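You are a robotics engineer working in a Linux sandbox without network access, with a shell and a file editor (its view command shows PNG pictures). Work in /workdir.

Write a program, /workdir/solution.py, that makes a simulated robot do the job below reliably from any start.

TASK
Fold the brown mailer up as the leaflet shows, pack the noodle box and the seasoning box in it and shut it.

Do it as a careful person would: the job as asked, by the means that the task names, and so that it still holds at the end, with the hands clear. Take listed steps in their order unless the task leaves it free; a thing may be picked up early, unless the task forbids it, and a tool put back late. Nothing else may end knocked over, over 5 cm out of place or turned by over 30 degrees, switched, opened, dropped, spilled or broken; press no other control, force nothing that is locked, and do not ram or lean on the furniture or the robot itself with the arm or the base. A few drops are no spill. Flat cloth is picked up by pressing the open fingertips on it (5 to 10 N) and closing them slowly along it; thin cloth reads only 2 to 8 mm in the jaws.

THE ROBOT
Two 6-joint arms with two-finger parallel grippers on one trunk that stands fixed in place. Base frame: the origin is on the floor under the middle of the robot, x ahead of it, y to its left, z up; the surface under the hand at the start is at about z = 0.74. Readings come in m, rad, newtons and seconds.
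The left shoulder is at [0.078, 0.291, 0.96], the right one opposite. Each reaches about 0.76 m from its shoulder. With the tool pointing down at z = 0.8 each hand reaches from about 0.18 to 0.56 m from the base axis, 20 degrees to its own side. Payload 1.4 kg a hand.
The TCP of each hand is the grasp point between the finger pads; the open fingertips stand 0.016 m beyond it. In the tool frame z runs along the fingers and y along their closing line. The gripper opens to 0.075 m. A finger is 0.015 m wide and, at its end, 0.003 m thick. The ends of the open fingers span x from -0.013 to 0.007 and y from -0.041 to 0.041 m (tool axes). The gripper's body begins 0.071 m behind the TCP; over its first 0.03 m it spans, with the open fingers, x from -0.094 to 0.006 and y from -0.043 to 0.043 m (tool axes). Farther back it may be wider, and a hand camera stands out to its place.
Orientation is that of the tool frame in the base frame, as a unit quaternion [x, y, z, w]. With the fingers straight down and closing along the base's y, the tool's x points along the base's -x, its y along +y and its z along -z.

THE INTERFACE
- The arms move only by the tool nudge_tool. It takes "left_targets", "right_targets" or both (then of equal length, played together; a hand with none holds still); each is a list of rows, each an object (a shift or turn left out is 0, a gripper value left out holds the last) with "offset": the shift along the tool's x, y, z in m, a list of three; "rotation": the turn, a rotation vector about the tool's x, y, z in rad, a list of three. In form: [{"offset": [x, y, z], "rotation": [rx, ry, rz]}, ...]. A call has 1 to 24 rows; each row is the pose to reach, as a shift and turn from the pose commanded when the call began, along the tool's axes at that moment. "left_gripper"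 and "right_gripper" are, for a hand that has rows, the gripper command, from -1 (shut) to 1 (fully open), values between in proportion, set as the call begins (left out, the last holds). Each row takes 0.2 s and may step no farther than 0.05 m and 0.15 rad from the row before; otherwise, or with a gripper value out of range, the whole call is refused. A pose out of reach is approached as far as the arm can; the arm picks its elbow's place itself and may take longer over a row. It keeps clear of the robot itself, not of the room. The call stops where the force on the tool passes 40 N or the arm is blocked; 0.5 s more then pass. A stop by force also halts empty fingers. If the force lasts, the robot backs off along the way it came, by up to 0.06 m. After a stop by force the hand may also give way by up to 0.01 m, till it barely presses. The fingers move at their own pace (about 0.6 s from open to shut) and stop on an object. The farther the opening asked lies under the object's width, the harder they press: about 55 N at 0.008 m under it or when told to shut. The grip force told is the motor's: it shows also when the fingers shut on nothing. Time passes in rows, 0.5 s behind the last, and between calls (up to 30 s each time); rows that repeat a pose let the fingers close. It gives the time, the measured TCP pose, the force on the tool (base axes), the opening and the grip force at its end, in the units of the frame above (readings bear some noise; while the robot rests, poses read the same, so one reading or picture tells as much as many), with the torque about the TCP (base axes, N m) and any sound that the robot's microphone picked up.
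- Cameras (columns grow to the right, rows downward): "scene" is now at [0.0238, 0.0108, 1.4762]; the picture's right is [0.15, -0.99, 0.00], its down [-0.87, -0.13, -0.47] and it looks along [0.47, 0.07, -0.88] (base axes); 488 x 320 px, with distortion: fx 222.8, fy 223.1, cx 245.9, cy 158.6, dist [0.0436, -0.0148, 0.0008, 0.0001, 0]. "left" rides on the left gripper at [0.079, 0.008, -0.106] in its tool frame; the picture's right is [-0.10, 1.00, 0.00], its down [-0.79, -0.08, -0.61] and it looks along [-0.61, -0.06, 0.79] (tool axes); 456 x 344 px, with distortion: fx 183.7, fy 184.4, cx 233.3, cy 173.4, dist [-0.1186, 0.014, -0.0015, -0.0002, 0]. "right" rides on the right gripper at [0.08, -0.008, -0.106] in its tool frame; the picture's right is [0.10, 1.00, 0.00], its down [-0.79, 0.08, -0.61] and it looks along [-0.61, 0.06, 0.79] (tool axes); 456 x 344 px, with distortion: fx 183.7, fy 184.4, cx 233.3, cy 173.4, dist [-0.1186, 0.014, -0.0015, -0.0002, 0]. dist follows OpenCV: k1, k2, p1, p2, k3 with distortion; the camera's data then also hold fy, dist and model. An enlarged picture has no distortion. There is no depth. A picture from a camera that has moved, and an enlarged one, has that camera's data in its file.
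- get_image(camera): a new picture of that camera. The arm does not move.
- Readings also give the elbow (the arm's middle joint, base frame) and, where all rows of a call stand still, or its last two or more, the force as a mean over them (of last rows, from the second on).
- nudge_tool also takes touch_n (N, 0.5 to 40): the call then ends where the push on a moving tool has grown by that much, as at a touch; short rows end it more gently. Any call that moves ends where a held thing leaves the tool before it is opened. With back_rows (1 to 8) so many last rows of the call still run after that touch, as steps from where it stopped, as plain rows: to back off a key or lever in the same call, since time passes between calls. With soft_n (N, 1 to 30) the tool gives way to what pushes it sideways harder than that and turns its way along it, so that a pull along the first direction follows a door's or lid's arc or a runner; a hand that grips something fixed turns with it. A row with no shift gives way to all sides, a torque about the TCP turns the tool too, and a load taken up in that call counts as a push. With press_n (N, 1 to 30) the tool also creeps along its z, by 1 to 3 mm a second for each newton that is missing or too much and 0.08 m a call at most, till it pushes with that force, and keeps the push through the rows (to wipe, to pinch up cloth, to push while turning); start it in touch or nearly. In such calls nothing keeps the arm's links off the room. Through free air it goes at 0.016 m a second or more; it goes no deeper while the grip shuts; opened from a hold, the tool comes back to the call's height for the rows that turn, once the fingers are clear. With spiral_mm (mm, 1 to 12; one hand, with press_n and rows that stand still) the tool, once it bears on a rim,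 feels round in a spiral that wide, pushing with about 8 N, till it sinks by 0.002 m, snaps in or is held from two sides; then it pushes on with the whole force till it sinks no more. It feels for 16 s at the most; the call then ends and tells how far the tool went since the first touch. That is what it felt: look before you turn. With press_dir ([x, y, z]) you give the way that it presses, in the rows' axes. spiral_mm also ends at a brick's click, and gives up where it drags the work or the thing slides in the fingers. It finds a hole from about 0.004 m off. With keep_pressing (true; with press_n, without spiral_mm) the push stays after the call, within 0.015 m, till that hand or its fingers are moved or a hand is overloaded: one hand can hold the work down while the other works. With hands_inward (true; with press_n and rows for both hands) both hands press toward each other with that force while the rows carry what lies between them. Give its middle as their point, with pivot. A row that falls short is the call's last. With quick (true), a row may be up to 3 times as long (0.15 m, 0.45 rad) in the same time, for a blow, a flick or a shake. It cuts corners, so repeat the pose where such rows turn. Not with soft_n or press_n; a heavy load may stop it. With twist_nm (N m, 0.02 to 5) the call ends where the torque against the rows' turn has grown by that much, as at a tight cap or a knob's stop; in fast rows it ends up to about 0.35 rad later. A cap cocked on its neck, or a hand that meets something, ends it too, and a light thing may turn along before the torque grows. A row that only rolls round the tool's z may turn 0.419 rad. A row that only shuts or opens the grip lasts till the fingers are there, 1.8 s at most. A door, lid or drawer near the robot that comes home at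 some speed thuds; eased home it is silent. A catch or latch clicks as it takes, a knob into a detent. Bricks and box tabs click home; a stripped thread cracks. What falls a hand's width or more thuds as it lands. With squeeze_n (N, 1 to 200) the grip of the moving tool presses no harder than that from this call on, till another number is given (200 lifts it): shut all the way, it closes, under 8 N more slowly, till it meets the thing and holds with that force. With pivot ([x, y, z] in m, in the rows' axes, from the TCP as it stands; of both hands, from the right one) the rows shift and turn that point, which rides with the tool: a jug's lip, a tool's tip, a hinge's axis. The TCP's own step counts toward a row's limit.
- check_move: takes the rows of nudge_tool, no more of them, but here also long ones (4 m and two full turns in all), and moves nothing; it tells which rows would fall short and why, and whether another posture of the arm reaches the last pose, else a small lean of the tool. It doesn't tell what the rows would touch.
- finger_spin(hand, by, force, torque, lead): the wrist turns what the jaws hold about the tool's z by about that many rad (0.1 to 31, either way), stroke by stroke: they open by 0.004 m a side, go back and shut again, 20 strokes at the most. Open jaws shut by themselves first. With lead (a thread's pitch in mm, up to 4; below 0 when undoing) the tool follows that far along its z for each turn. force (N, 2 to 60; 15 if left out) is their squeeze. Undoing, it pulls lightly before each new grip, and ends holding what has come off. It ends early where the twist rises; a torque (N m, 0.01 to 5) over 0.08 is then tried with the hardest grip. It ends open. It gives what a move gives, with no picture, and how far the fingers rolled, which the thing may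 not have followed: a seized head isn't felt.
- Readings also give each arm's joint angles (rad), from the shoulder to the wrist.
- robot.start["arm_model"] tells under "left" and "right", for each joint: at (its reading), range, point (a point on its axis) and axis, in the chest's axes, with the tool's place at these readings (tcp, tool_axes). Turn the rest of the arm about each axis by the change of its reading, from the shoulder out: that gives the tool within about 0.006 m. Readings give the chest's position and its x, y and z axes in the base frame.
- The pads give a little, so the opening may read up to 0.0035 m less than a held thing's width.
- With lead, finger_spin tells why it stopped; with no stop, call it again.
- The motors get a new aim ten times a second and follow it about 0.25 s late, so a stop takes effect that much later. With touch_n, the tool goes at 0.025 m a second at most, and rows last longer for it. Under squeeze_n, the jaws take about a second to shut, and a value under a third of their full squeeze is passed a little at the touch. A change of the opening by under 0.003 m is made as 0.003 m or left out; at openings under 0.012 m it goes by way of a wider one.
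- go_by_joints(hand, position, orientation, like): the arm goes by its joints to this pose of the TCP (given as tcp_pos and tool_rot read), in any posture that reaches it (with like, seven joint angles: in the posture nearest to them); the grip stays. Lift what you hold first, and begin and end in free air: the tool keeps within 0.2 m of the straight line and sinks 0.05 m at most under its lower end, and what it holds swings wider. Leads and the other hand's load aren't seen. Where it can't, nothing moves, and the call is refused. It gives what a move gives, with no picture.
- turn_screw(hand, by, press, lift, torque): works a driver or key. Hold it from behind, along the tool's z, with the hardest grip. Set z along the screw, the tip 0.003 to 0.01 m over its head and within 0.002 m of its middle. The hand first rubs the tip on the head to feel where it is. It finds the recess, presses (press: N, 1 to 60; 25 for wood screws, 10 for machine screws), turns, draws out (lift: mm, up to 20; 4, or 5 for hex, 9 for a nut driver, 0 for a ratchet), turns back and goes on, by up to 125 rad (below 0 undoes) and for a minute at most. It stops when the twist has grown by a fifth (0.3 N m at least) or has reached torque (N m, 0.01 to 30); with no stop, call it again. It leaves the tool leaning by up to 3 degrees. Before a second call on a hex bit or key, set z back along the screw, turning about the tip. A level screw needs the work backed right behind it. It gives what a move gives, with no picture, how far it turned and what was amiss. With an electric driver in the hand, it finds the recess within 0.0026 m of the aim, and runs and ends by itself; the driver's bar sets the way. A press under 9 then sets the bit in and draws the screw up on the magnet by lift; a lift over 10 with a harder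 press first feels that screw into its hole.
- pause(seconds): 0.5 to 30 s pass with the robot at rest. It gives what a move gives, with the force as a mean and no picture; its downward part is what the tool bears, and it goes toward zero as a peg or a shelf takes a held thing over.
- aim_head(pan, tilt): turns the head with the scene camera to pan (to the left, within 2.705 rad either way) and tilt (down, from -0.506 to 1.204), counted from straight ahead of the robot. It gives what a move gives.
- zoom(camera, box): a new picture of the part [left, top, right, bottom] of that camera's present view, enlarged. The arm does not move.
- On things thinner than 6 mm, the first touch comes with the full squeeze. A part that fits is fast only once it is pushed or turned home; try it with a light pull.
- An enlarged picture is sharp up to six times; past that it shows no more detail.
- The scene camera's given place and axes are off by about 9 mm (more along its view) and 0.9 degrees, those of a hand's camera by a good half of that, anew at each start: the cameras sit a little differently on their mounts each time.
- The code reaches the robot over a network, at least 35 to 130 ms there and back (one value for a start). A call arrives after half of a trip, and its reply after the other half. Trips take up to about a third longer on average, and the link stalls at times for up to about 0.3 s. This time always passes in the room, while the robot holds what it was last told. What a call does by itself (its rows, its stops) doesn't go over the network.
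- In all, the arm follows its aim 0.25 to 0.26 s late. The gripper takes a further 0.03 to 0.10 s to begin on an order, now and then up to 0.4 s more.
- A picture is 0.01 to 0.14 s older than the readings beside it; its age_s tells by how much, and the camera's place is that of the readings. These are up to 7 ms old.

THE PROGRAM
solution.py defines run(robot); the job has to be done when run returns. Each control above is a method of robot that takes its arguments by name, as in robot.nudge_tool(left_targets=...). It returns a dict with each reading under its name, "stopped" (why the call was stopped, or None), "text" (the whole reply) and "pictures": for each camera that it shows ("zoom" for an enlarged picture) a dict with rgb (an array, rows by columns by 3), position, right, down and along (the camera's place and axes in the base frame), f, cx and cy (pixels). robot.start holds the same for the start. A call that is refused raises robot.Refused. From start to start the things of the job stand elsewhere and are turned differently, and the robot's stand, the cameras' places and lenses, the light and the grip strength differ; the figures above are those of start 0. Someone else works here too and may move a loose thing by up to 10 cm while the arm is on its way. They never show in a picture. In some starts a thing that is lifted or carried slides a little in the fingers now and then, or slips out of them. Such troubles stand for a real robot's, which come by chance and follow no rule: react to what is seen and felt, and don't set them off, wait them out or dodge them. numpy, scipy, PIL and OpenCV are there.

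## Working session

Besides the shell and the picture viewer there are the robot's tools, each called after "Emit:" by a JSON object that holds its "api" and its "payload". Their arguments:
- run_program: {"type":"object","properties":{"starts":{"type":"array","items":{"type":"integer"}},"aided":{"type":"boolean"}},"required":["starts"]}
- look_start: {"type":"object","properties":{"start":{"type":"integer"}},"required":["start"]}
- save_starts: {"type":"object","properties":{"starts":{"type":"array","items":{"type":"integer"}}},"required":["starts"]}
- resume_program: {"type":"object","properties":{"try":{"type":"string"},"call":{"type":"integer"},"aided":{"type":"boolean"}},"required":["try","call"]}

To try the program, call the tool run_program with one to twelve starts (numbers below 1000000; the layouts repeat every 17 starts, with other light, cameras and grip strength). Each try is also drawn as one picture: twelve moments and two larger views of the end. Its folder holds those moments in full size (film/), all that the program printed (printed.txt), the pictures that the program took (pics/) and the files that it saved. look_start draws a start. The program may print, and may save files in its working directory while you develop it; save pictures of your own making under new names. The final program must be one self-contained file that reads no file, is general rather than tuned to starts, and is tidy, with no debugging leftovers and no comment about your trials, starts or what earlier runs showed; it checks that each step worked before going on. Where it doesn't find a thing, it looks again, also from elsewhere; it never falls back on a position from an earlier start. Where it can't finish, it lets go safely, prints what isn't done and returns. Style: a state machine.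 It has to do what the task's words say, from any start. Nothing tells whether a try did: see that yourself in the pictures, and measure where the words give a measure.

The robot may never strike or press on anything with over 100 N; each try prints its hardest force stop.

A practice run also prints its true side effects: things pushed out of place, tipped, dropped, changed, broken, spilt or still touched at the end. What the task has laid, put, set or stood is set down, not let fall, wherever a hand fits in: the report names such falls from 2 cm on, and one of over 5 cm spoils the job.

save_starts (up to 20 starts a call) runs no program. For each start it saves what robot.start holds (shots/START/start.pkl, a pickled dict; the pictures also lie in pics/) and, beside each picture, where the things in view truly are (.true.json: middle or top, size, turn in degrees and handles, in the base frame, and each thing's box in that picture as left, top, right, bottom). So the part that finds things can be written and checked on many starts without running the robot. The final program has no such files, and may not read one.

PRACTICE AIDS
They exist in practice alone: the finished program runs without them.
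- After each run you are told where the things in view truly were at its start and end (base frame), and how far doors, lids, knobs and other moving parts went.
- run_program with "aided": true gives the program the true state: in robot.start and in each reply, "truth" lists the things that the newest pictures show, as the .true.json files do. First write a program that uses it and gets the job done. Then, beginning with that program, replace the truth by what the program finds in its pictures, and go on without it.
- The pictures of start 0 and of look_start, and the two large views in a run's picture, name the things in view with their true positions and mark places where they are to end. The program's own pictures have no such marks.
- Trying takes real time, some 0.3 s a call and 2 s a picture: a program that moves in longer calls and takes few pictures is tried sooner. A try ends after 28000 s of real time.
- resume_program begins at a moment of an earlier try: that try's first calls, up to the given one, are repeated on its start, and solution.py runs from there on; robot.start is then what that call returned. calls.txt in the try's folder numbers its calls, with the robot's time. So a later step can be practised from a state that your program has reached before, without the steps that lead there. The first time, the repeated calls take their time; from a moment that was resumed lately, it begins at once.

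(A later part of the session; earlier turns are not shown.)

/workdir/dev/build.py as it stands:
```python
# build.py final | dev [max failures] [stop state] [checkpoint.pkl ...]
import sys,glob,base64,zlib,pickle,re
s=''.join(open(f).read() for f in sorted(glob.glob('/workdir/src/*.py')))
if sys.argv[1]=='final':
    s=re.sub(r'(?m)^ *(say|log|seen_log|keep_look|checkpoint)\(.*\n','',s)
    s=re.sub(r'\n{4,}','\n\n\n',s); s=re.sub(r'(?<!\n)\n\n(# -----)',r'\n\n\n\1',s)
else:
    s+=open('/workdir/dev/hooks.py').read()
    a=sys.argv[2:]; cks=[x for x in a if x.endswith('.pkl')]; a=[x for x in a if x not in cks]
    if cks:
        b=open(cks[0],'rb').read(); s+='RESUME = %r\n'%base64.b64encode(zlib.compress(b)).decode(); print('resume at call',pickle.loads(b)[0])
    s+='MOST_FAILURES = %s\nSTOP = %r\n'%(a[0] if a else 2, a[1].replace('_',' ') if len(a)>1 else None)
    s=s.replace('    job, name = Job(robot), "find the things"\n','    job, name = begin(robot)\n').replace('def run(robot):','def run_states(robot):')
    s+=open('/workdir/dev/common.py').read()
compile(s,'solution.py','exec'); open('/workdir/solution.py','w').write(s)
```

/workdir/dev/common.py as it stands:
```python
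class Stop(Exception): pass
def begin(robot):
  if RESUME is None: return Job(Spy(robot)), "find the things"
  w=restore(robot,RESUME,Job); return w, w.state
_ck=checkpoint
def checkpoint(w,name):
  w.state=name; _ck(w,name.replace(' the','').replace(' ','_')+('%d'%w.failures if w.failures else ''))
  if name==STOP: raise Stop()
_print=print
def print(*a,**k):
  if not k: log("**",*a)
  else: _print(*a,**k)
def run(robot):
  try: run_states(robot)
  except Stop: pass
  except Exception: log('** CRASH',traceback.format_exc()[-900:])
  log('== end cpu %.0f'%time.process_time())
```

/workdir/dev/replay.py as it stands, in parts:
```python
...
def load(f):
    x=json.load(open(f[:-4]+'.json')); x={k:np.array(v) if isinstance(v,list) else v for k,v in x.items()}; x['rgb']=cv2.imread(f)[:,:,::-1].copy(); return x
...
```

View /tmp/m1.png

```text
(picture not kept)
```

```bash
cd /workdir; cat src/b_arm.py
```

```text
# ---------------------------------------------------------------- arms

JOINT_LOW = vec(-2.58, -1.535, 0.035, -1.535, 0.035, -2.059)
JOINT_HIGH = vec(3.01, 2.059, 3.054, 1.535, 3.106, 2.059)
JOINT_STIFFNESS = vec(270, 330, 230, 19, 17.5, 14)
JOINT_FLEX = vec(0.0006, 0.0006, 0.0006, 0.009, 0.009, 0.009)
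JOINT_FRICTION = vec(0.7, 2.2, 1.6, 0.18, 0.14, 0.14)
UPPER_ARM, FOREARM, WRIST_LINK = 264.0, vec(245, 0, 60), 74.0
WRIST_TO_TIP = vec(44, 0, 182.3)
TIP_TO_TCP = shift(z=-16)
FINGERS_DOWN = np.diag([-1.0, 1.0, -1.0])
FULL_WIDTH = 75.0
CALL_ROWS = 24
WORK_CENTRE = shift(370, 0, 780)


def about_x(a):
    c, s = np.cos(a), np.sin(a)
    return np.array([[1, 0, 0], [0, c, -s], [0, s, c]])


def about_y(a):
    c, s = np.cos(a), np.sin(a)
    return np.array([[c, 0, s], [0, 1, 0], [-s, 0, c]])


def about_z(a):
    c, s = np.cos(a), np.sin(a)
    return np.array([[c, -s, 0], [s, c, 0], [0, 0, 1]])


class Arm:
    """Kinematics of one arm, as its motors read and as it truly stands.

    `errors` holds the offsets of the six joints, of the arm's base and of the hand's camera.
    """

    def __init__(self, name):
        self.name = name
        self.side = 1.0 if name == "left" else -1.0
        self.base = vec(60, 300 * self.side, 960)
        self.errors = np.zeros(18)
        self.joints = self.posture = self.aimed = self.force = self.width = None
        self.mount = self.ends = self.taken_at = None
        self.load = []
        self.adrift = False

    def links(self, q):
        """Frames of the upper arm, the forearm, the wrist link and the hand."""
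        s = self.side
        swing = about_z(-s * q[0])
        upper = pose(self.base + 20 * swing[:, 0], swing @ about_y(q[1]))
        fore = pose(apply(upper, UPPER_ARM * EZ), swing @ about_y(q[1] + q[2] - np.pi / 2))
        wrist = pose(apply(fore, FOREARM), swing @ about_y(q[1] + q[2] + q[3] - np.pi))
        R = wrist[:3, :3] @ about_x(s * (q[4] - np.pi / 2)) @ about_z(s * q[5]) @ FINGERS_DOWN
        return upper, fore, wrist, pose(apply(wrist, -WRIST_LINK * EZ) + R @ WRIST_TO_TIP, R)

    def forward(self, q):
        return self.links(q)[3]

    def backward(self, T):
        """Joint angles for a pose, and by how much the arm could stretch further (mm)."""
        s, R = self.side, T[:3, :3]
        w = T[:3, 3] - R @ WRIST_TO_TIP - self.base
        azimuth = np.arctan2(w[1], w[0])
        M = about_z(-azimuth) @ R @ FINGERS_DOWN
        pitch = np.arctan2(M[0, 2], M[2, 2])
        lean = np.arcsin(np.clip(-M[1, 2], -1, 1))
        roll = np.arctan2(M[1, 0], M[1, 1])
        x = np.hypot(w[0], w[1]) - 20 + WRIST_LINK * np.sin(pitch)
        z = w[2] + WRIST_LINK * np.cos(pitch)
        a, b, d = UPPER_ARM, np.hypot(FOREARM[0], FOREARM[2]), np.hypot(x, z)
        bend = np.arccos(np.clip((d * d - a * a - b * b) / (2 * a * b), -1, 1))
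        q1 = np.arctan2(x, z) - np.arctan2(b * np.sin(bend), a + b * np.cos(bend))
        q2 = bend + np.arctan2(FOREARM[2], FOREARM[0])
        q3 = (pitch - q1 - q2) % (2 * np.pi) - np.pi
        return vec(-s * azimuth, q1, q2, q3, s * lean + np.pi / 2, s * roll), a + b - d

    def base_error(self, errors=None):
        errors = self.errors if errors is None else errors
        return WORK_CENTRE @ twist(errors[6:12]) @ inverse(WORK_CENTRE)

    def true_pose(self, q, errors=None):
        errors = self.errors if errors is None else errors
        return self.base_error(errors) @ self.forward(q + errors[:6])

    def camera_pose(self, q, errors=None):
        errors = self.errors if errors is None else errors
        return self.true_pose(q, errors) @ self.mount @ twist(errors[12:])

    def solve(self, T):
        """Joint readings at which the hand truly has the pose T, and their margin (rad)."""
        q, spare = self.backward(inverse(self.base_error()) @ T)
        q = q - self.errors[:6]
        return q, min((q - JOINT_LOW).min(), (JOINT_HIGH - q).min(), spare / 200)

    def margin(self, poses):
        return min(self.solve(T)[1] for T in poses)

    def bridge(self, start, goal):
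        """Rows of joint angles on the straight line after `start`, as few as the limit on a row allows."""
        count = 1
        while True:
            rows = list(np.linspace(start, goal, count + 1))
            poses = [self.forward(q) for q in rows]
            worst = (np.array([apart(A, B) for A, B in zip(poses, poses[1:])]) / (44, 8)).max()
            if worst <= 1:
                return rows[1:]
            count = max(count + 1, int(count * worst))

    def levers(self, q):
        """The torque (N m) on each joint for each newton at the fingers' end."""
        here = self.true_pose(q)[:3, 3]
        return np.array([self.true_pose(q + d)[:3, 3] - here for d in 1e-3 * np.eye(6)])

    def pushing(self, T, force):
        """The pose to command so that the soft arm stands at T while it pushes with this force (N)."""
        q = self.solve(T)[0]
        return self.true_pose(q + self.levers(q) @ force * (1 / JOINT_STIFFNESS + JOINT_FLEX))

    @property
    def push(self):
        """The force with which the fingers' end pushes, as told by how far the joints give."""
        torques = JOINT_STIFFNESS * (self.aimed - self.joints) / JOINT_FRICTION
        return np.linalg.lstsq(self.levers(self.joints) / JOINT_FRICTION[:, None], torques, rcond=None)[0]

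    @property
    def pose(self):
        return self.true_pose(self.joints - JOINT_FLEX * JOINT_STIFFNESS * (self.aimed - self.joints))

    @property
    def aim(self):
        return self.true_pose(self.aimed)


def evened(tracks):
    """The same lists, the shorter ones filled up with their last entry."""
    count = max(len(rows) for rows in tracks.values())
    return {arm: (list(rows) + [rows[-1]] * count)[:count] for arm, rows in tracks.items()}


class Rig:
    """The robot's controls, in true poses."""

    def __init__(self, robot):
        self.robot = robot
        self.left, self.right = self.arms = Arm("left"), Arm("right")
        self.clicks = 0
        self.read(robot.start)
        self.settle(self.arms)

    def settle(self, arms):
        """After a stop, as at the start, these arms are told to be about where they are."""
        for arm in arms:
            arm.aimed, arm.adrift = arm.joints, True

    def anchor(self, arm):
        """Names the arm's aim outright, so that later steps count from a known command again."""
        T = arm.forward(arm.aimed) @ TIP_TO_TCP
        log("anchor", arm.name, np.degrees(arm.aimed - arm.joints))
        self.read(self.robot.go_by_joints(hand=arm.name, position=(T[:3, 3] / 1000).tolist(), like=arm.posture,
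                                          orientation=Rotation.from_matrix(T[:3, :3]).as_quat().tolist()))
        log("      ", arm.name, np.degrees(arm.aimed - arm.joints), self.robot.last["text"][-200:].split("\n")[-1])
        arm.adrift = False

    def other(self, arm):
        return self.right if arm is self.left else self.left

    def read(self, reply):
        for arm in self.arms:
            R = Rotation.from_quat(reply[arm.name + "_tool_rot"]).as_matrix()
            tcp = pose(1000 * np.asarray(reply[arm.name + "_tcp_pos"]), R)
            arm.joints = arm.backward(tcp @ inverse(TIP_TO_TCP))[0]
            arm.posture = [float(angle) for angle in reply[arm.name + "_joint angles"]]
            arm.force = np.asarray(reply[arm.name + "_contact_force"], float)
            arm.width = 1000 * reply[arm.name + "_gripper_width"]
        self.clicks += "".join(re.findall(r"heard:.*", reply["text"])).count("click")
        return reply

    def play(self, tracks, widths=None, **options):
        """Runs rows of joint angles ({arm: rows}) to their end.

        A stop lets both arms go slack. They are taken on again if only card has sprung from the fingers,
        and once if a hand that holds still has been jolted.
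        """
        tracks, jolts = evened(tracks), 0
        still = [arm.name for arm in self.arms if arm not in tracks]
        while any(tracks.values()):
            call = dict(options)
            for arm, rows in tracks.items():
                origin = inverse(arm.forward(arm.aimed) @ TIP_TO_TCP)
                steps = [untwist(origin @ arm.forward(q) @ TIP_TO_TCP) for q in rows[:CALL_ROWS]]
                call[arm.name + "_targets"] = [
                    {"offset": (x[:3] / 1000).tolist(), "rotation": x[3:].tolist()} for x in steps]
                if widths and arm in widths:
                    call[arm.name + "_gripper"] = float(np.clip(2 * widths[arm] / FULL_WIDTH - 1, -1, 1))
            reply = self.read(self.robot.nudge_tool(**call))
            stop = re.search(r"row (\d+) \((\w+) hand\).*(left the tool|passed its limit)", reply["stopped"] or "")
            jolted = bool(stop) and stop[3] == "passed its limit"
            jolts += jolted
            if stop and not any(arm.load for arm in self.arms) and (not jolted or stop[2] in still and jolts == 1):
                rest = {arm: tracks.get(arm, [arm.aimed] * CALL_ROWS)[int(stop[1]) - 1:] for arm in self.arms}
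                self.settle(self.arms)
                back = evened({arm: arm.bridge(arm.aimed, rows[0]) for arm, rows in rest.items()})
                tracks = evened({arm: back[arm] + rows[1:] * (arm in tracks) for arm, rows in rest.items()})
            elif reply["stopped"]:
                self.settle(self.arms)
                raise Trouble("a move was cut short: " + reply["stopped"])
            elif "short by" in reply["text"]:
                log("short", [(arm.name, np.degrees(arm.joints), np.degrees([arm.aimed] + rows[:CALL_ROWS]).round().tolist()) for arm, rows in tracks.items()])
                self.settle(tracks)
                raise OutOfReach("an arm falls short of its way")
            else:
                for arm, rows in tracks.items():
                    arm.aimed, tracks[arm] = rows[:CALL_ROWS][-1], rows[CALL_ROWS:]

    def rows(self, ways, step=40.0, swing=7.5):
        """Joint rows along straight lines through the poses in {arm: poses}, played together."""
        count = max(len(way) for way in ways.values())
        ways = {arm: [arm.aim] + way for arm, way in evened(ways).items()}
        tracks = {arm: [] for arm in ways}
        for i in range(count):
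            gaps = np.array([apart(way[i], way[i + 1]) for way in ways.values()])
            n = max(1, int(np.ceil((gaps / (step, swing)).max())))
            for arm, way in ways.items():
                for k in range(1, n + 1):
                    q, margin = arm.solve(between(way[i], way[i + 1], k / n))
                    if margin < 0:
                        raise Trouble("a pose lies out of the %s arm's reach" % arm.name)
                    tracks[arm].append(q)
        return tracks

    def move(self, ways, widths=None, step=40.0, swing=7.5, rest=0, **options):
        tracks = self.rows(ways, step, swing)
        self.play({arm: rows + rows[-1:] * rest for arm, rows in tracks.items()}, widths, **options)

    def steer(self, arm, way, lead=(0, 0, 0), **options):
        """Goes through (pose, force) pairs and makes up for what the soft arm falls short of the last.

        `lead` is added to the commands; it is returned as it has grown.
        """
        lead = vec(*lead)
        self.move({arm: [pose(lead) @ arm.pushing(T, force) for T, force in way]}, rest=1, **options)
        for _ in range(2):
            miss = way[-1][0][:3, 3] - arm.pose[:3, 3]
            if np.linalg.norm(miss) < 2 or np.linalg.norm(arm.push) > 16:
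                break
            lead += 0.8 * miss.clip(-8, 8)
            self.move({arm: [pose(lead) @ arm.pushing(*way[-1])]}, rest=1)
        return lead

    def sweep(self, arm, way, width=None, rest=0):
        """Goes through these joint angles on straight lines of the joints."""
        rows = [q for a, b in zip([arm.aimed] + way, way) for q in arm.bridge(a, b)]
        self.play({arm: rows + rows[-1:] * rest}, None if width is None else {arm: width})

    def grip(self, widths, rows=3, **options):
        self.play({arm: [arm.aimed] * rows for arm in widths}, widths, **options)
```

Emit:
{"api": "save_starts", "payload": {"starts": [250,246,248,241]}}

```text
shots/250: start.pkl, pics/000_scene.true.json, pics/000_right.true.json, pics/000_left.true.json
shots/246: start.pkl, pics/000_scene.true.json, pics/000_right.true.json, pics/000_left.true.json
shots/248: start.pkl, pics/000_scene.true.json, pics/000_right.true.json, pics/000_left.true.json
shots/241: start.pkl, pics/000_scene.true.json, pics/000_right.true.json, pics/000_left.true.json
```

```bash
cd /workdir; python3 dev/build.py dev 4; cp solution.py /tmp/dev073.py; cp dev/final_073.py solution.py; cat dev/hooks.py; cat dev/xb.sh dev/lg.sh
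```

```text
# ======== development hooks (not part of the final program)
import pickle, time, sys, base64, zlib, traceback
np.set_printoptions(precision=1, suppress=True, linewidth=220)
_LOG = open('log.txt', 'a')
def log(*a): print(*a, file=_LOG, flush=True)
SHORT = {'front wall': 'F', 'back wall': 'B', 'lid': 'Lid', 'tuck flap': 'T'}
LONG = {'front wall': 'front', 'back wall': 'back', 'lid': 'lid', 'tuck flap': 'flap'}
for _s, _g in (('left', -1), ('right', 1)):
    for _n, _k, _l in (('front ear', 'fe', 'front ear'), ('back ear', 'be', 'back ear'), ('outer wall', 'o', 'outer'), ('wall top', 't', 'top'), ('inner wall', 'i', 'inner'), ('lid wing', 'w', 'wing')):
        SHORT[_s + ' ' + _n] = _s[0].upper() + _k; LONG[_s + ' ' + _n] = (_l, _g)
class Spy:
    def __init__(s, robot, n=0):
        s._r = robot; s.start = robot.start; s.Refused = robot.Refused; s.n = n; s.T = {}; s.t = 0; s.angles = {}; s.note(robot.start)
    def note(s, r):
        t = r.get('truth') or []
        if 'left_moment' in r: s.last = r
        s.now = {x['name']: x for x in (t['things'] if isinstance(t, dict) else t)}; s.T.update(s.now); s.t = r.get('time_s', s.t)
        s.angles.update({LONG[n[13:]]: x['now'] for n, x in s.now.items() if 'now' in x and n[13:] in LONG})
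    def __getattr__(s, name):
        def f(**k):
            r = getattr(s._r, name)(**k); s.n += 1; s.note(r)
            x = ' | '.join(l for l in r['text'].split('\n') if l and not l.startswith(('time_s', 'left_', 'right_', 'chest', 'head pan')) and 'joints allow' not in l and 'stops so far' not in l)
            if x and name in ('nudge_tool', 'pause', 'go_by_joints'): log('   !! #%d' % s.n, x[:260])
            for a in ('left', 'right'):
                F = r.get(a + '_contact_force')
                if name == 'nudge_tool' and np.linalg.norm(F) > 30: log('   !F #%d' % s.n, a, F)
            return r
        return f
    def tstr(s):
        m = s.now.get('brown mailer')
        o = '' if not m else 'M%s y%s t%s ' % ([int(round(v * 1000)) for v in m['centre']], m['yaw'], m.get('tilt'))
        o += ''.join('%s%s y%.0f t%s ' % (n[0].upper(), [int(round(v * 1000)) for v in t['centre']], t['yaw'], t.get('tilt')) for n, t in s.now.items() if n.endswith(' box') and abs(t['centre'][1]) < 0.2)
        return o + ' '.join('%s=%.0f' % (SHORT[n[13:]], t['now']) for n, t in sorted(s.now.items()) if 'now' in t and n[13:] in SHORT and abs(t['now']) > 1.5 and (n[13:] in ('lid', 'tuck flap') or 'wing' in n or abs(t['now'] - 90) > 2.5))
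def say(w, *arms, tag=''):
    for a in arms: pickle.dump((a.name, tag, a.aimed, a.joints, a.force, np.array(w.robot.last[a.name + '_moment'])), open('rec.pkl', 'ab'))
    Mi = inverse(w.mailer.frame)
    log('#%d %.0fs' % (w.robot.n, w.robot.t), tag, *['%s %s P%s w%.0f' % (a.name[0], apply(Mi, a.pose[:3, 3]), (Mi[:3, :3] @ a.push).round(), a.width) for a in arms], w.robot.tstr())
def seen_log(w, f, loose):
    R = {v: SHORT[k] for k, v in LONG.items()}; m = w.robot.now.get('brown mailer'); T = f.mailer.frame
    off = '' if not m else 'off%s %.1f' % ((T[:2, 3] - 1000 * np.array(m['centre'][:2])).round(), wrap(yaw_of(T) - m['yaw']))
    log('   look#%d %.2f n%d' % (w.robot.n, f.share, f.count), off, ' '.join('%s=%.0f/%.0f' % (R[h], f.mailer.angles[h], w.robot.angles.get(h, 0)) for h in HINGES if abs(f.mailer.angles[h] - w.robot.angles.get(h, 0)) > 2.5 or loose.get(h, 0) > 5))
def keep_look(w, pictures, guesses, spread):
    P = [dict(rgb=p.rgb, eye=p.eye, f=p.focus[0], fy=p.focus[1], cx=p.centre[0], cy=p.centre[1], dist=p.lens, covered=p.covered) for p in pictures]
    pickle.dump((w.robot.n, P, w.mailer.frame, w.mailer.angles, guesses, spread, dict(w.robot.angles), w.robot.now.get('brown mailer')), open('looks.pkl', 'ab'))
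_CL = {}
def _enc(o, memo):
    if type(o).__name__ in _CL and not isinstance(o, type):
        if id(o) not in memo:
            memo[id(o)] = d = {'__c': type(o).__name__}; d['v'] = {k: _enc(v, memo) for k, v in vars(o).items() if k not in ('robot', 'shots')}
        return memo[id(o)]
    if isinstance(o, dict): return {k: _enc(v, memo) for k, v in o.items()}
    if isinstance(o, (list, tuple)): return type(o)(_enc(v, memo) for v in o)
    return o
def _dec(o, memo):
    if isinstance(o, dict) and '__c' in o:
        if id(o) not in memo:
            memo[id(o)] = x = object.__new__(_CL[o['__c']]); x.__dict__.update({k: _dec(v, memo) for k, v in o['v'].items()})
        return memo[id(o)]
    if isinstance(o, dict): return {k: _dec(v, memo) for k, v in o.items()}
    if isinstance(o, (list, tuple)): return type(o)(_dec(v, memo) for v in o)
    return o
def _classes(): _CL.update({k: v for k, v in globals().items() if isinstance(v, type) and k in ('Worker', 'Mover', 'Job', 'Folder', 'Packer', 'Arm', 'Mailer', 'Sighting', 'Box', 'Solid')})
def checkpoint(w, name):
    w.heard = ''; _classes(); pickle.dump((w.robot.n, w.robot.angles, _enc(w, {})), open('ck_%s.pkl' % name, 'wb')); log('== checkpoint', name, 'call', w.robot.n, 't %.0f' % w.robot.t, w.robot.tstr())
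def restore(robot, blob, cls):
    _classes(); n, ang, e = pickle.loads(zlib.decompress(base64.b64decode(blob))); e['__c'] = cls.__name__; w = _dec(e, {}); w.robot = Spy(robot, n); w.robot.angles = {**ang, **w.robot.angles}; w.heard = ''
    for k, v in NEW_FIELDS.items(): w.__dict__.setdefault(k, v)
    for a in w.arms: a.__dict__.setdefault('adrift', False)
    return w
NEW_FIELDS = {}
RESUME = None
# xb.sh CK EXPERIMENT.py : dev build resumed from CK with an experiment appended
cd /workdir; python3 dev/build.py dev 1 $1 && cat $2 >> solution.py && python3 -m py_compile solution.py
# lg.sh [drop regex]: the newest log, short
cd /workdir; f=$(ls -d runs/*_start* | tail -1)/log.txt; grep -v "anchor\|pan,\|held thing\|${1:-zzzz}" $f | sed -e 's/[NS]\[[^]]*\] y[-0-9]* t[0-9]* //g' -e 's/ [LR]w=9[0-9]//g' -e 's/ t0 / /' -e 's/  */ /g' -e 's/\[ /[/g' -e 's/\. / /g' -e 's/\.\]/]/g' -e 's/\(y-\?[0-9]*\)\.0/\1/' -e 's/, 74[12]\]/]/' -e 's/ [0-9]*s / /' -e 's/ T=2[0-9]$//' -e 's/(the readings.*//' | cut -c1-170
```

```bash
cd /workdir; SOL=/tmp/dev073.py timeout 550 python3 dev/replay.py 073_246 2>&1 | cut -c1-150 | grep -A22 "checkpoint fold_right_side\|checkpoint fold_side\|right_side call" | head -60
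```

```text
== checkpoint fold_right_side call 350 t 0 
   look#356 0.95 n301  F=90/0 B=91/0 T=23/0 Rfe=95/0 Rbe=94/0 Lfe=95/0 Lbe=94/0
   look#358 0.96 n246  F=90/0 B=91/0 T=22/0 Rfe=95/0 Rbe=95/0 Lfe=95/0 Lbe=94/0
   look#362 0.97 n225  F=89/0 B=89/0 T=23/0 Rfe=96/0 Rbe=96/0 Lfe=95/0 Lbe=94/0
   look#376 0.96 n226  F=90/0 B=86/0 T=23/0 Rfe=95/0 Rbe=96/0 Ro=0/0 Rt=0/0 Ri=1/0 Lfe=95/0 Lbe=94/0
** Trouble in 'fold the right side': the side wall does not come up
   look#380 0.98 n255  F=90/0 B=86/0 T=22/0 Rfe=96/0 Rbe=96/0 Ro=-0/0 Rt=0/0 Ri=2/0 Lfe=95/0 Lbe=94/0
   look#382 0.97 n312  F=90/0 B=86/0 T=23/0 Rfe=95/0 Rbe=94/0 Ro=0/0 Rt=0/0 Ri=2/0 Lfe=94/0 Lbe=94/0
== checkpoint fold_right_side1 call 382 t 0 
   look#383 0.97 n311  F=90/0 B=86/0 T=23/0 Rfe=95/0 Rbe=94/0 Lfe=94/0 Lbe=93/0
   look#385 0.98 n252  F=90/0 B=86/0 T=23/0 Rfe=95/0 Rbe=95/0 Lfe=94/0 Lbe=93/0
   look#389 0.97 n227  F=91/0 B=85/0 T=23/0 Rfe=95/0 Rbe=94/0 Lfe=94/0 Lbe=93/0
   look#402 0.96 n230  F=91/0 B=85/0 T=23/0 Rfe=94/0 Rbe=94/0 Ro=49/0 Rt=-0/0 Ri=2/0 Lfe=94/0 Lbe=93/0
   look#429 0.95 n221  F=91/0 B=89/0 T=23/0 Rfe=94/0 Rbe=93/0 Ro=89/0 Rt=88/0 Ri=90/0 Lfe=94/0 Lbe=93/0
   look#442 0.97 n305  F=90/0 B=89/0 T=23/0 Rfe=94/0 Rbe=93/0 Ro=89/0 Rt=86/0 Ri=90/0 Lfe=94/0 Lbe=93/0
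== checkpoint fold_left_side call 442 t 0 
   look#443 0.93 n291  F=90/0 B=90/0 T=23/0 Rfe=90/0 Rbe=90/0 Ro=90/0 Rt=90/0 Ri=90/0 Lfe=93/0 Lbe=93/0
   look#445 0.98 n241  F=90/0 B=90/0 T=23/0 Rfe=90/0 Rbe=90/0 Ro=90/0 Rt=90/0 Ri=90/0 Lfe=94/0 Lbe=94/0
   look#449 0.97 n222  F=90/0 B=90/0 T=23/0 Rfe=90/0 Rbe=90/0 Ro=90/0 Rt=90/0 Ri=90/0 Lfe=95/0 Lbe=97/0
   look#463 0.92 n207  F=90/0 B=90/0 T=23/0 Rfe=90/0 Rbe=90/0 Ro=90/0 Rt=90/0 Ri=90/0 Lfe=94/0 Lbe=98/0 Lo=49/0 Lt=2/0 Li=1/0
   look#489 0.95 n206  F=90/0 B=90/0 T=22/0 Rfe=90/0 Rbe=90/0 Ro=90/0 Rt=90/0 Ri=90/0 Lfe=93/0 Lbe=97/0 Lo=89/0 Lt=88/0 Li=90/0
   look#502 0.96 n293  F=90/0 B=90/0 T=23/0 Rfe=90/0 Rbe=90/0 Ro=90/0 Rt=90/0 Ri=90/0 Lfe=94/0 Lbe=96/0 Lo=88/0 Lt=86/0 Li=90/0
== checkpoint pack_noodle_box call 502 t 0 
   look#503 0.84 n258  F=90/0 B=90/0 T=23/0 Rfe=90/0 Rbe=90/0 Ro=90/0 Rt=90/0 Ri=90/0 Lfe=90/0 Lbe=90/0 Lo=90/0 Lt=90/0 Li=90/0
box by hand [2.6 0.6] -0.2574042941250241
   look#513 0.83 n237  F=90/0 B=90/0 T=22/0 Rfe=90/0 Rbe=90/0 Ro=90/0 Rt=90/0 Ri=90/0 Lfe=90/0 Lbe=90/0 Lo=90/0 Lt=90/0 Li=90/0
   look#525 0.84 n258  F=90/0 B=90/0 T=22/0 Rfe=90/0 Rbe=90/0 Ro=90/0 Rt=90/0 Ri=90/0 Lfe=90/0 Lbe=90/0 Lo=90/0 Lt=90/0 Li=90/0
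packed [ 0.2 10.3  3. ] 89.63263240180468 
== checkpoint pack_seasoning_box call 526 t 0 
   look#527 0.85 n260  F=90/0 B=90/0 T=22/0 Rfe=90/0 Rbe=90/0 Ro=90/0 Rt=90/0 Ri=90/0 Lfe=90/0 Lbe=90/0 Lo=90/0 Lt=90/0 Li=90/0
box by hand [ 3.4 -1.3] 0.05730809695597827
```

```bash
cd /workdir; mkdir -p /tmp/ck; cp /tmp/rp/ck_fold_right_side.pkl /tmp/ck/246_side.pkl; cat dev/build.py; sed -n 348,380p runs/073_start246/calls.txt | tr '\n' ';'
```

```text
# build.py final | dev [max failures] [stop state] [checkpoint.pkl ...]
import sys,glob,base64,zlib,pickle,re
s=''.join(open(f).read() for f in sorted(glob.glob('/workdir/src/*.py')))
if sys.argv[1]=='final':
    s=re.sub(r'(?m)^ *(say|log|seen_log|keep_look|checkpoint)\(.*\n','',s)
    s=re.sub(r'\n{4,}','\n\n\n',s); s=re.sub(r'(?<!\n)\n\n(# -----)',r'\n\n\n\1',s)
else:
    s+=open('/workdir/dev/hooks.py').read()
    a=sys.argv[2:]; cks=[x for x in a if x.endswith('.pkl')]; a=[x for x in a if x not in cks]
    if cks:
        b=open(cks[0],'rb').read(); s+='RESUME = %r\n'%base64.b64encode(zlib.compress(b)).decode(); print('resume at call',pickle.loads(b)[0])
    s+='MOST_FAILURES = %s\nSTOP = %r\n'%(a[0] if a else 2, a[1].replace('_',' ') if len(a)>1 else None)
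    s=s.replace('    job, name = Job(robot), "find the things"\n','    job, name = begin(robot)\n').replace('def run(robot):','def run_states(robot):')
    s+=open('/workdir/dev/common.py').read()
compile(s,'solution.py','exec'); open('/workdir/solution.py','w').write(s)
348 684.9 s nudge_tool;349 687.6 s nudge_tool;350 687.7 s zoom;351 694.4 s nudge_tool;352 695.3 s nudge_tool;353 696.7 s nudge_tool;354 698.1 s nudge_tool;355 703.5 s nudge_tool;356 703.6 s zoom;357 709.3 s nudge_tool;358 709.4 s zoom;359 711.3 s nudge_tool;360 712.7 s nudge_tool;361 715.0 s nudge_tool;362 715.1 s zoom;363 718.0 s nudge_tool;364 721.3 s nudge_tool;365 723.5 s nudge_tool;366 724.2 s nudge_tool;367 725.4 s nudge_tool;368 727.0 s nudge_tool;369 729.2 s nudge_tool;370 732.1 s nudge_tool;371 733.9 s nudge_tool;372 740.5 s pause;373 742.5 s nudge_tool;374 743.4 s nudge_tool;375 746.8 s nudge_tool;376 746.8 s zoom;377 748.2 s nudge_tool;378 750.0 s nudge_tool;379 751.8 s nudge_tool;380 751.8 s zoom;
```

```bash
cd /workdir; cat dev/common.py; python3 - <<'E'
import pickle
n,a,e=pickle.load(open('/tmp/ck/246_side.pkl','rb')); pickle.dump((355,a,e),open('/tmp/ck/246_side.pkl','wb'))
E
python3 dev/build.py dev 1 fold_the_left_side /tmp/ck/246_side.pkl
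```

```text
class Stop(Exception): pass
def begin(robot):
  if RESUME is None: return Job(Spy(robot)), "find the things"
  w=restore(robot,RESUME,Job); return w, w.state
_ck=checkpoint
def checkpoint(w,name):
  w.state=name; _ck(w,name.replace(' the','').replace(' ','_')+('%d'%w.failures if w.failures else ''))
  if name==STOP: raise Stop()
_print=print
def print(*a,**k):
  if not k: log("**",*a)
  else: _print(*a,**k)
def run(robot):
  try: run_states(robot)
  except Stop: pass
  except Exception: log('** CRASH',traceback.format_exc()[-900:])
  log('== end cpu %.0f'%time.process_time())
resume at call 355
```

Emit:
{"api": "resume_program", "payload": {"try": "073_start246", "call": 355, "aided": true}}

```text
start 246: the program ran to its end; ended at 825 s after 64 calls; force stops 0; side effects: none; picture: runs/075_start246/film.png
truly, at the start (base frame, m): brown mailer middle [0.464, -0.025, 0.741], turned 179.0 degrees; noodle box middle [0.548, 0.339, 0.751], turned -83.0 degrees; brown mailer inside top [0.464, -0.029, 0.743], turned 179.0 degrees; seasoning box middle [0.694, -0.353, 0.749], turned 65.0 degrees; brown mailer tuck flap middle [0.458, -0.29, 0.741], turned to -0.0 degrees (shut 90.0, open 0.0); brown mailer right lid wing middle [0.35, -0.203, 0.741], turned to 0.0 degrees (shut 90.0, open 0.0); brown mailer lid middle [0.46, -0.204, 0.741], turned to -0.0 degrees (shut 90.0, open 0.0); brown mailer right back ear middle [0.341, -0.111, 0.741], turned to 0.0 degrees (shut 90.0, open 0.0); brown mailer right front ear middle [0.345, 0.067, 0.741], turned to -0.0 degrees (shut 90.0, open 0.0)
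truly, at the end (base frame, m): brown mailer middle [0.397, -0.002, 0.741], turned -90.0 degrees; noodle box middle [0.463, 0.473, 0.751], turned -1.0 degrees; brown mailer inside top [0.401, -0.002, 0.743], turned -90.0 degrees; seasoning box middle [0.462, -0.449, 0.749], turned 0.0 degrees
truly, parts that move: brown mailer tuck flap turns from 90 (shut) to 0 (open) degrees: -0 at the start, -0 to 52.2 on the way, 21.4 at the end; brown mailer right lid wing turns from 90 (shut) to 0 (open) degrees: 0 at the start, 0 to 2.9 on the way, 1.2 at the end; brown mailer lid turns from 90 (shut) to 0 (open) degrees: -0 at the start, -1.6 to 11 on the way, 0.8 at the end; brown mailer right back ear turns from 90 (shut) to 0 (open) degrees: 0 at the start, -36.9 to 156.9 on the way, 89.5 at the end; brown mailer right front ear turns from 90 (shut) to 0 (open) degrees: -0 at the start, -48.2 to 158.7 on the way, 89.5 at the end; brown mailer left front ear turns from 90 (shut) to 0 (open) degrees: -0 at the start, -48.2 to 155.9 on the way, 93.1 at the end; brown mailer left outer wall turns from 90 (shut) to 0 (open) degrees: -0 at the start, -0 to 5 on the way, 0.6 at the end; brown mailer left wall top turns from 90 (shut) to 0 (open) degrees: 0 at the start, 0 to 0.1 on the way, 0 at the end
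```

```bash
cd /workdir; bash dev/lg.sh | head -30; grep -h -E "tilted|beside|under|raised" runs/063_start1*/log.txt | grep -E "tilted|beside|under" | cut -c1-130 | sed -e 's/[NS]\[[^]]*\] y[-0-9]* t[0-9]* //g' | awk 'NR<=0'
```

```text
== checkpoint fold_right_side call 355 t 704 M[396, -2] y-90 
 look#356 0.95 n301 off[-9 -0] 0.2 F=90/0 B=91/0 T=23/0 Rfe=95/0 Rbe=94/0 Lfe=94/0 Lbe=94/0
 look#358 0.95 n242 off[-9 -0] 0.3 
#360 pinch 2.6 l [-28 -61.2 39.8] P[4 1 -5] w3 M[396, -3] y-90 Lbe=93 Lfe=93 Rbe=94 Rfe=95
 look#362 0.95 n220 off[-9 -0] -0.0 B=90/89 Rfe=96/95 Rbe=96/94
#365 tilted l [-34.4 -59.3 45.8] P[-0 -0 3] w3 M[397, -1, 750] y-90 t5 Lbe=93 Lfe=93 Lo=5 Rfe=95
#367 beside 12.0 r [241.5 -36.6 11.7] P[0 1 2] w0 M[397, -1, 750] y-90 t5 Lbe=93 Lfe=93 Lo=5 Rfe=95
#368 under r [212.8 -38.3 6.1] P[-2 1 -0] w0 M[397, -1, 750] y-90 t5 Lbe=93 Lfe=93 Lo=5 Rfe=95
#370 raised r [124.2 -39.5 56.7] P[-6 2 -6] w0 M[396, -1] y-90 Lbe=93 Lfe=93 Rbe=94 Rfe=95 Ro=65
#371 stage 96 r [97.7 -34.6 52.5] P[-6 1 -2] w0 M[396, -1] y-90 Lbe=93 Lfe=93 Rbe=94 Rfe=95
#371 bend ('outer', 1) 96 short 2.1 r [97.7 -34.6 52.5] P[-6 1 -2] w0 M[396, -1] y-90 Lbe=93 Lfe=93 Rbe=94 Rfe=95
#372 bend ('outer', 1) 96 short 1.9 r [97.7 -35.1 50.4] P[-8 1 -2] w0 M[396, -1] y-90 Lbe=93 Lfe=93 Rbe=94 Rfe=95
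#373 bend ('outer', 1) 96 short 1.0 r [97 -35.4 49.2] P[-9 1 -2] w0 M[396, -1] y-90 Lbe=93 Lfe=93 Rbe=94 Rfe=95
#375 held r [97.4 -35.3 48 ] P[-11 1 -2] w0 M[396, -1] y-90 Lbe=93 Lfe=93 Rbe=94 Rfe=95
 look#379 0.96 n220 off[-9 -1] 0.5 Ro=50/50 Rt=0/0 Ri=1/1
#382 top 35 r [97.6 -11.1 68.8] P[-5 2 -4] w44 M[396, -2] y-90 Lbe=93 Lfe=93 Rbe=94 Rfe=95 Ri=12 Rt=28
#383 top 65 r [89.7 -10.8 59.8] P[-6 2 -7] w44 M[396, -2] y-90 Lbe=93 Lfe=93 Rbe=94 Rfe=95 Ri=12 Rt=58
#384 top 92 r [87.9 -11.1 46.2] P[-7 2 -7] w44 M[396, -2] y-90 Lbe=93 Lfe=93 Rbe=94 Rfe=95 Ri=10 Rt=93
#386 close 41 r [85.1 -10.6 42.8] P[-8 2 -9] w42 M[396, -2] y-90 Lbe=93 Lfe=93 Rbe=94 Rfe=94 Ri=14 Rt=99
#388 close 37 r [83.2 -10.4 38.1] P[-2 -1 -2] w36 M[396, -2] y-90 Lbe=93 Lfe=93 Rbe=94 Rfe=94 Ri=32 Rt=99
#390 close 33 r [82.8 -12 35.8] P[-5 3 -6] w33 M[396, -2] y-90 Lbe=93 Lfe=93 Rbe=93 Rfe=94 Ri=41 Rt=99
#391 close 29 r [84.2 -9.8 29 ] P[-5 4 -6] w30 M[396, -2] y-90 Lbe=93 Lfe=93 Rbe=93 Rfe=94 Ri=52 Rt=99
#392 rock 0 r [87.5 -8 27.5] P[-5 8 -16] w23 M[396, -2] y-90 Lbe=93 Lfe=93 Rbe=93 Rfe=94 Ri=62 Rt=97
#393 rock 8 r [92.5 -6 27.1] P[-9 12 -25] w19 M[397, -2] y-90 Lbe=93 Lfe=93 Ri=77
#394 rock -2 r [88.4 -6.3 26.1] P[-2 0 -3] w20 M[397, -1] y-89 Lbe=93 Lfe=93 Rbe=94 Rfe=94 Ri=84 Rt=82
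#395 rock 8 r [93.9 -5.1 26.1] P[-8 10 -22] w13 M[397, -1] y-89 Lbe=93 Lfe=93 Ri=101 Rt=72
#396 rock -2 r [94.2 -5.6 25.4] P[-3 -2 -1] w9 M[397, -1] y-89 Lbe=93 Lfe=93 Ri=110 Rt=70
#397 rock 8 r [94.7 -3.8 25.8] P[-6 7 -17] w12 M[397, -1] y-89 Lbe=93 Lfe=93 Ri=110 Rt=68
#398 rock -2 r [93.6 -5.2 24.6] P[-2 -3 1] w9 M[397, -1] y-89 B=87 Lbe=93 Lfe=93 Ri=107 Rt=73
#399 rock -6 r [93.6 -4.6 24.2] P[-2 -4 -1] w10 M[397, -1] y-89 B=87 Lbe=93 Lfe=93 Ri=104 Rt=76
```

```bash
cd /workdir; for f in runs/063_start1*/log.txt; do grep -A3 " tilted" $f | grep -v '!!' | sed -E 's/^#[0-9]+ [0-9]+s //; s/M\[[^]]*\] y[-0-9.]* //; s/[NS]\[[^]]*\] y[-0-9]* t[0-9]* //g; s/ (B|F|T|Lid|[LR][fb]e|[LR]w|[LR][ti])=[-0-9]+//g; s/  +/ /g; s/\[ /[/g' | grep -E "tilted|beside|under" | tr '\n' '|' | sed 's/|tilted/\ntilted/g' | cut -c1-200; echo; done
```

```text
tilted l [-30.8 -59. 50. ] P[-1. 0. 2.] w3 t4 Lo=4|beside 12.0 r [242.8 -36.7 10. ] P[-3. 0. -1.] w0 t4 Lo=4|under r [212.1 -39.5 6.4] P[-1. 2. 1.] w0 t4 Lo=4
tilted r [34.2 -59.5 47.4] P[1. 0. 4.] w3 t4|beside 12.0 l [-243. -37.1 12.6] P[5. 1. -3.] w0 t4|under l [-211.8 -40.7 4.3] P[2. 1. -1.] w0 t4|

tilted l [-34. -59. 45.8] P[-1. -1. 4.] w2 t5 Lo=4|beside 12.0 r [241.5 -37.2 13.1] P[-2. 1. -1.] w0 t5 Lo=4|under r [211.8 -40.2 6.2] P[-1. 2. 0.] w0 t5 Lo=4
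tilted r [34.3 -59.1 46.6] P[-1. 0. 2.] w2 t5|beside 12.0 l [-241.6 -37. 11.9] P[1. 1. 0.] w0 t5|under l [-211.7 -39.8 5.4] P[2. 1. -1.] w0 t5|

tilted l [-34.5 -59.5 46.6] P[-1. -0. 5.] w3 t5 Lo=5|beside 12.0 r [242.8 -37.7 11. ] P[-3. 1. -1.] w0 t5 Lo=5|under r [212.5 -38.8 6.2] P[-3. 1. -1.] w0 t5 Lo=5
tilted r [33.7 -59.4 46.6] P[2. -0. 5.] w3 t5|beside 12.0 l [-242.7 -37.1 11.8] P[4. 1. -2.] w0 t5|under l [-212.5 -38.5 5.2] P[3. 1. -1.] w0 t5|

tilted l [-35.2 -59.7 45.4] P[-1. -0. 5.] w2 t3 Lo=3|beside 12.0 r [242.1 -36.2 12. ] P[-2. 1. -0.] w0 t3 Lo=4|under r [210.6 -38.8 5.6] P[4. 3. 5.] w0 t3 Lo=3
tilted r [35.1 -59.5 45.3] P[-2. 0. 1.] w2 t5|beside 12.0 l [-241.6 -38. 12.9] P[0. 2. 1.] w0 t5|under l [-212.6 -39.9 5.8] P[4. 2. -2.] w0 t5|

tilted l [-35. -59.3 44.4] P[-4. -1. 9.] w2 t4 Lo=4|beside 12.0 r [242. -36.2 13.2] P[-3. 1. -2.] w0 t4 Lo=4|under r [211.8 -38.5 4.6] P[-0. 2. 1.] w0 t4 Lo=4
tilted r [33.1 -58.8 46.9] P[3. -1. 5.] w2 t5|beside 12.0 l [-240.7 -38.4 11.9] P[-0. 1. 2.] w0 t5|under l [-211.5 -39.6 5.6] P[1. 1. 1.] w0 t5|

tilted l [-31.5 -59.1 48.3] P[-5. -1. 7.] w2 t5 Lo=5|beside 12.0 r [243.6 -36.7 11. ] P[-5. 1. -3.] w0 t5 Lo=5|under r [212.7 -37.9 5.1] P[-4. 2. -2.] w0 t5 Lo=5
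tilted r [33.5 -58.7 46.9] P[-1. -0. 0.] w2 t5|beside 12.0 l [-242.4 -37.2 12.6] P[3. 1. -1.] w0 t5|under l [-211.6 -40.1 5.6] P[0. 2. 1.] w0 t5|

tilted l [-34.7 -59.7 45.5] P[-2. -1. 4.] w2 t5 Lo=5|beside 12.0 r [241.7 -36.9 13.4] P[-2. 1. -1.] w0 t5 Lo=5|under r [212.1 -39. 6.8] P[-3. 1. -1.] w0 t5 Lo=5
tilted r [33.5 -58.5 47.9] P[-1. -0. 1.] w2 t5|beside 12.0 l [-241.1 -36.7 12.5] P[-0. 1. 1.] w0 t5|under l [-211. -40.2 6. ] P[0. 1. 1.] w0 t5|

tilted l [-34.5 -60.3 46.3] P[-5. -1. 9.] w3 t4 Lo=4|beside 12.0 r [240.6 -36.9 11.5] P[2. 1. 3.] w0 t4 Lo=4|under r [210.4 -39.2 7.1] P[2. 2. 3.] w0 t5 Lo=4
tilted r [35. -59.4 45.7] P[2. -0. 6.] w2 t5|beside 12.0 l [-242.3 -36.6 10.8] P[2. 1. -0.] w0 t5|under l [-212.1 -41.3 7.3] P[2. 2. 0.] w0 t5|

tilted l [-34.3 -58.6 46.1] P[1. 0. 1.] w2 t5 Lo=5|beside 12.0 r [241.9 -38.4 12.6] P[-1. 1. 1.] w0 t5 Lo=5|under r [211.5 -40. 5. ] P[-1. 1. 1.] w0 t5 Lo=5
tilted r [33.9 -57.7 46.5] P[-0. -0. 2.] w2 t4|beside 12.0 l [-242.9 -36.9 12.4] P[4. 1. -2.] w0 t4|under l [-212.3 -37.9 5.4] P[2. 1. 0.] w0 t4|

tilted l [-35.4 -59.2 46.2] P[-1. -1. 5.] w3 t5 Lo=4|beside 12.0 r [242.1 -35.9 14.2] P[-2. 2. -1.] w0 t5 Lo=4|under r [211.6 -37.7 6. ] P[-1. 2. -0.] w0 t5 Lo=5
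tilted r [35.3 -60.6 46. ] P[-2. 1. 1.] w3 t5|beside 12.0 l [-242. -36.1 12.3] P[2. 1. -1.] w0 t6|under l [-211.8 -37.9 6.8] P[0. 3. 1.] w0 t6|

tilted l [-33.7 -59.6 46.3] P[-2. -0. 4.] w2 t5 Lo=5|beside 12.0 r [242.1 -37.3 9.7] P[-2. 1. -0.] w0 t5 Lo=5|under r [212.7 -39.9 5.8] P[-4. 2. -2.] w0 t5 Lo=5
tilted r [33.4 -58.9 47.5] P[1. 0. 4.] w2 t5|beside 12.0 l [-242. -36.9 12.4] P[1. 1. -0.] w0 t5|under l [-211.9 -38.6 6.4] P[2. 2. -1.] w0 t5|

tilted l [-33.8 -57.7 45.5] P[-1. -1. 4.] w3 t5 Lo=5|beside 12.0 r [241.1 -35.4 13.3] P[-1. 1. -0.] w0 t5 Lo=5|under r [211.8 -38.7 5.5] P[-2. 1. -0.] w0 t5 Lo=5
tilted r [33.5 -59. 46.1] P[1. -0. 4.] w3 t5|beside 12.0 l [-242.3 -37.6 13.2] P[4. 1. -2.] w0 t5|under l [-211.4 -39.6 5. ] P[1. 1. 0.] w0 t5|
```

```bash
cd /workdir; SOL=/tmp/dev073.py timeout 550 python3 dev/replay.py 073_250 2>&1 | cut -c1-150 | grep -v "^drag\|^lag" | head -24; sed -n 55,130p runs/073_start250/calls.txt | awk '{printf "%s:%s%s ", $1, $2, substr($4,1,1)}'
```

```text
== checkpoint find_things call 0 t 0 
== checkpoint calibrate_cameras call 13 t 0 
   look#14 0.95 n242  
calibrated 10 table 325.0 -540.0 745.0 845.0
== checkpoint make_room call 39 t 0 
   look#40 0.96 n243  
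box by hand [ 2.2 -2.4] -0.05710341926049978
== checkpoint slide_blank call 67 t 0 
   look#68 0.95 n241  
   look#71 0.88 n168  
   look#79 0.95 n201  
   look#81 0.97 n146  
   look#84 0.95 n93  
   look#94 0.48 n101  
DIVERGED /workdir/runs/073_start250/pics/122_zoom.png scene
== end cpu 7

55:88.7z 56:93.5n 57:93.7g 58:94.7n 59:96.2n 60:98.8n 61:99.8n 62:103.6n 63:105.0n 64:106.9n 65:107.9n 66:110.7n 67:110.8z 68:111.0z 69:113.5n 70:117.5n 71:117.6z 72:119.6n 73:120.6n 74:121.6n 75:126.5n 76:127.9n 77:128.9n 78:134.1n 79:134.2z 80:139.1n 81:139.3z 82:144.2n 83:148.7n 84:148.9z 85:150.8n 86:151.8n 87:152.8n 88:156.5n 89:158.1n 90:159.4n 91:160.2n 92:161.1n 93:162.7n 94:162.8z 95:168.0n 96:168.8g 97:172.4n 98:173.2g 99:173.3z 100:173.6z 101:178.1n 102:178.2z 103:182.5n 104:182.6z 105:184.5n 106:185.6n 107:186.6n 108:189.0n 109:190.7n 110:192.2n 111:193.6n 112:195.0n 113:196.4n 114:201.0n 115:204.4n 116:204.5z 117:204.7z 118:204.9z 119:211.0n 120:211.1g 121:213.9n 122:214.1g 123:216.9n 124:217.0g 125:219.2n 126:219.3g 127:222.4n 128:222.6g 129:226.0n 130:226.1g 
```

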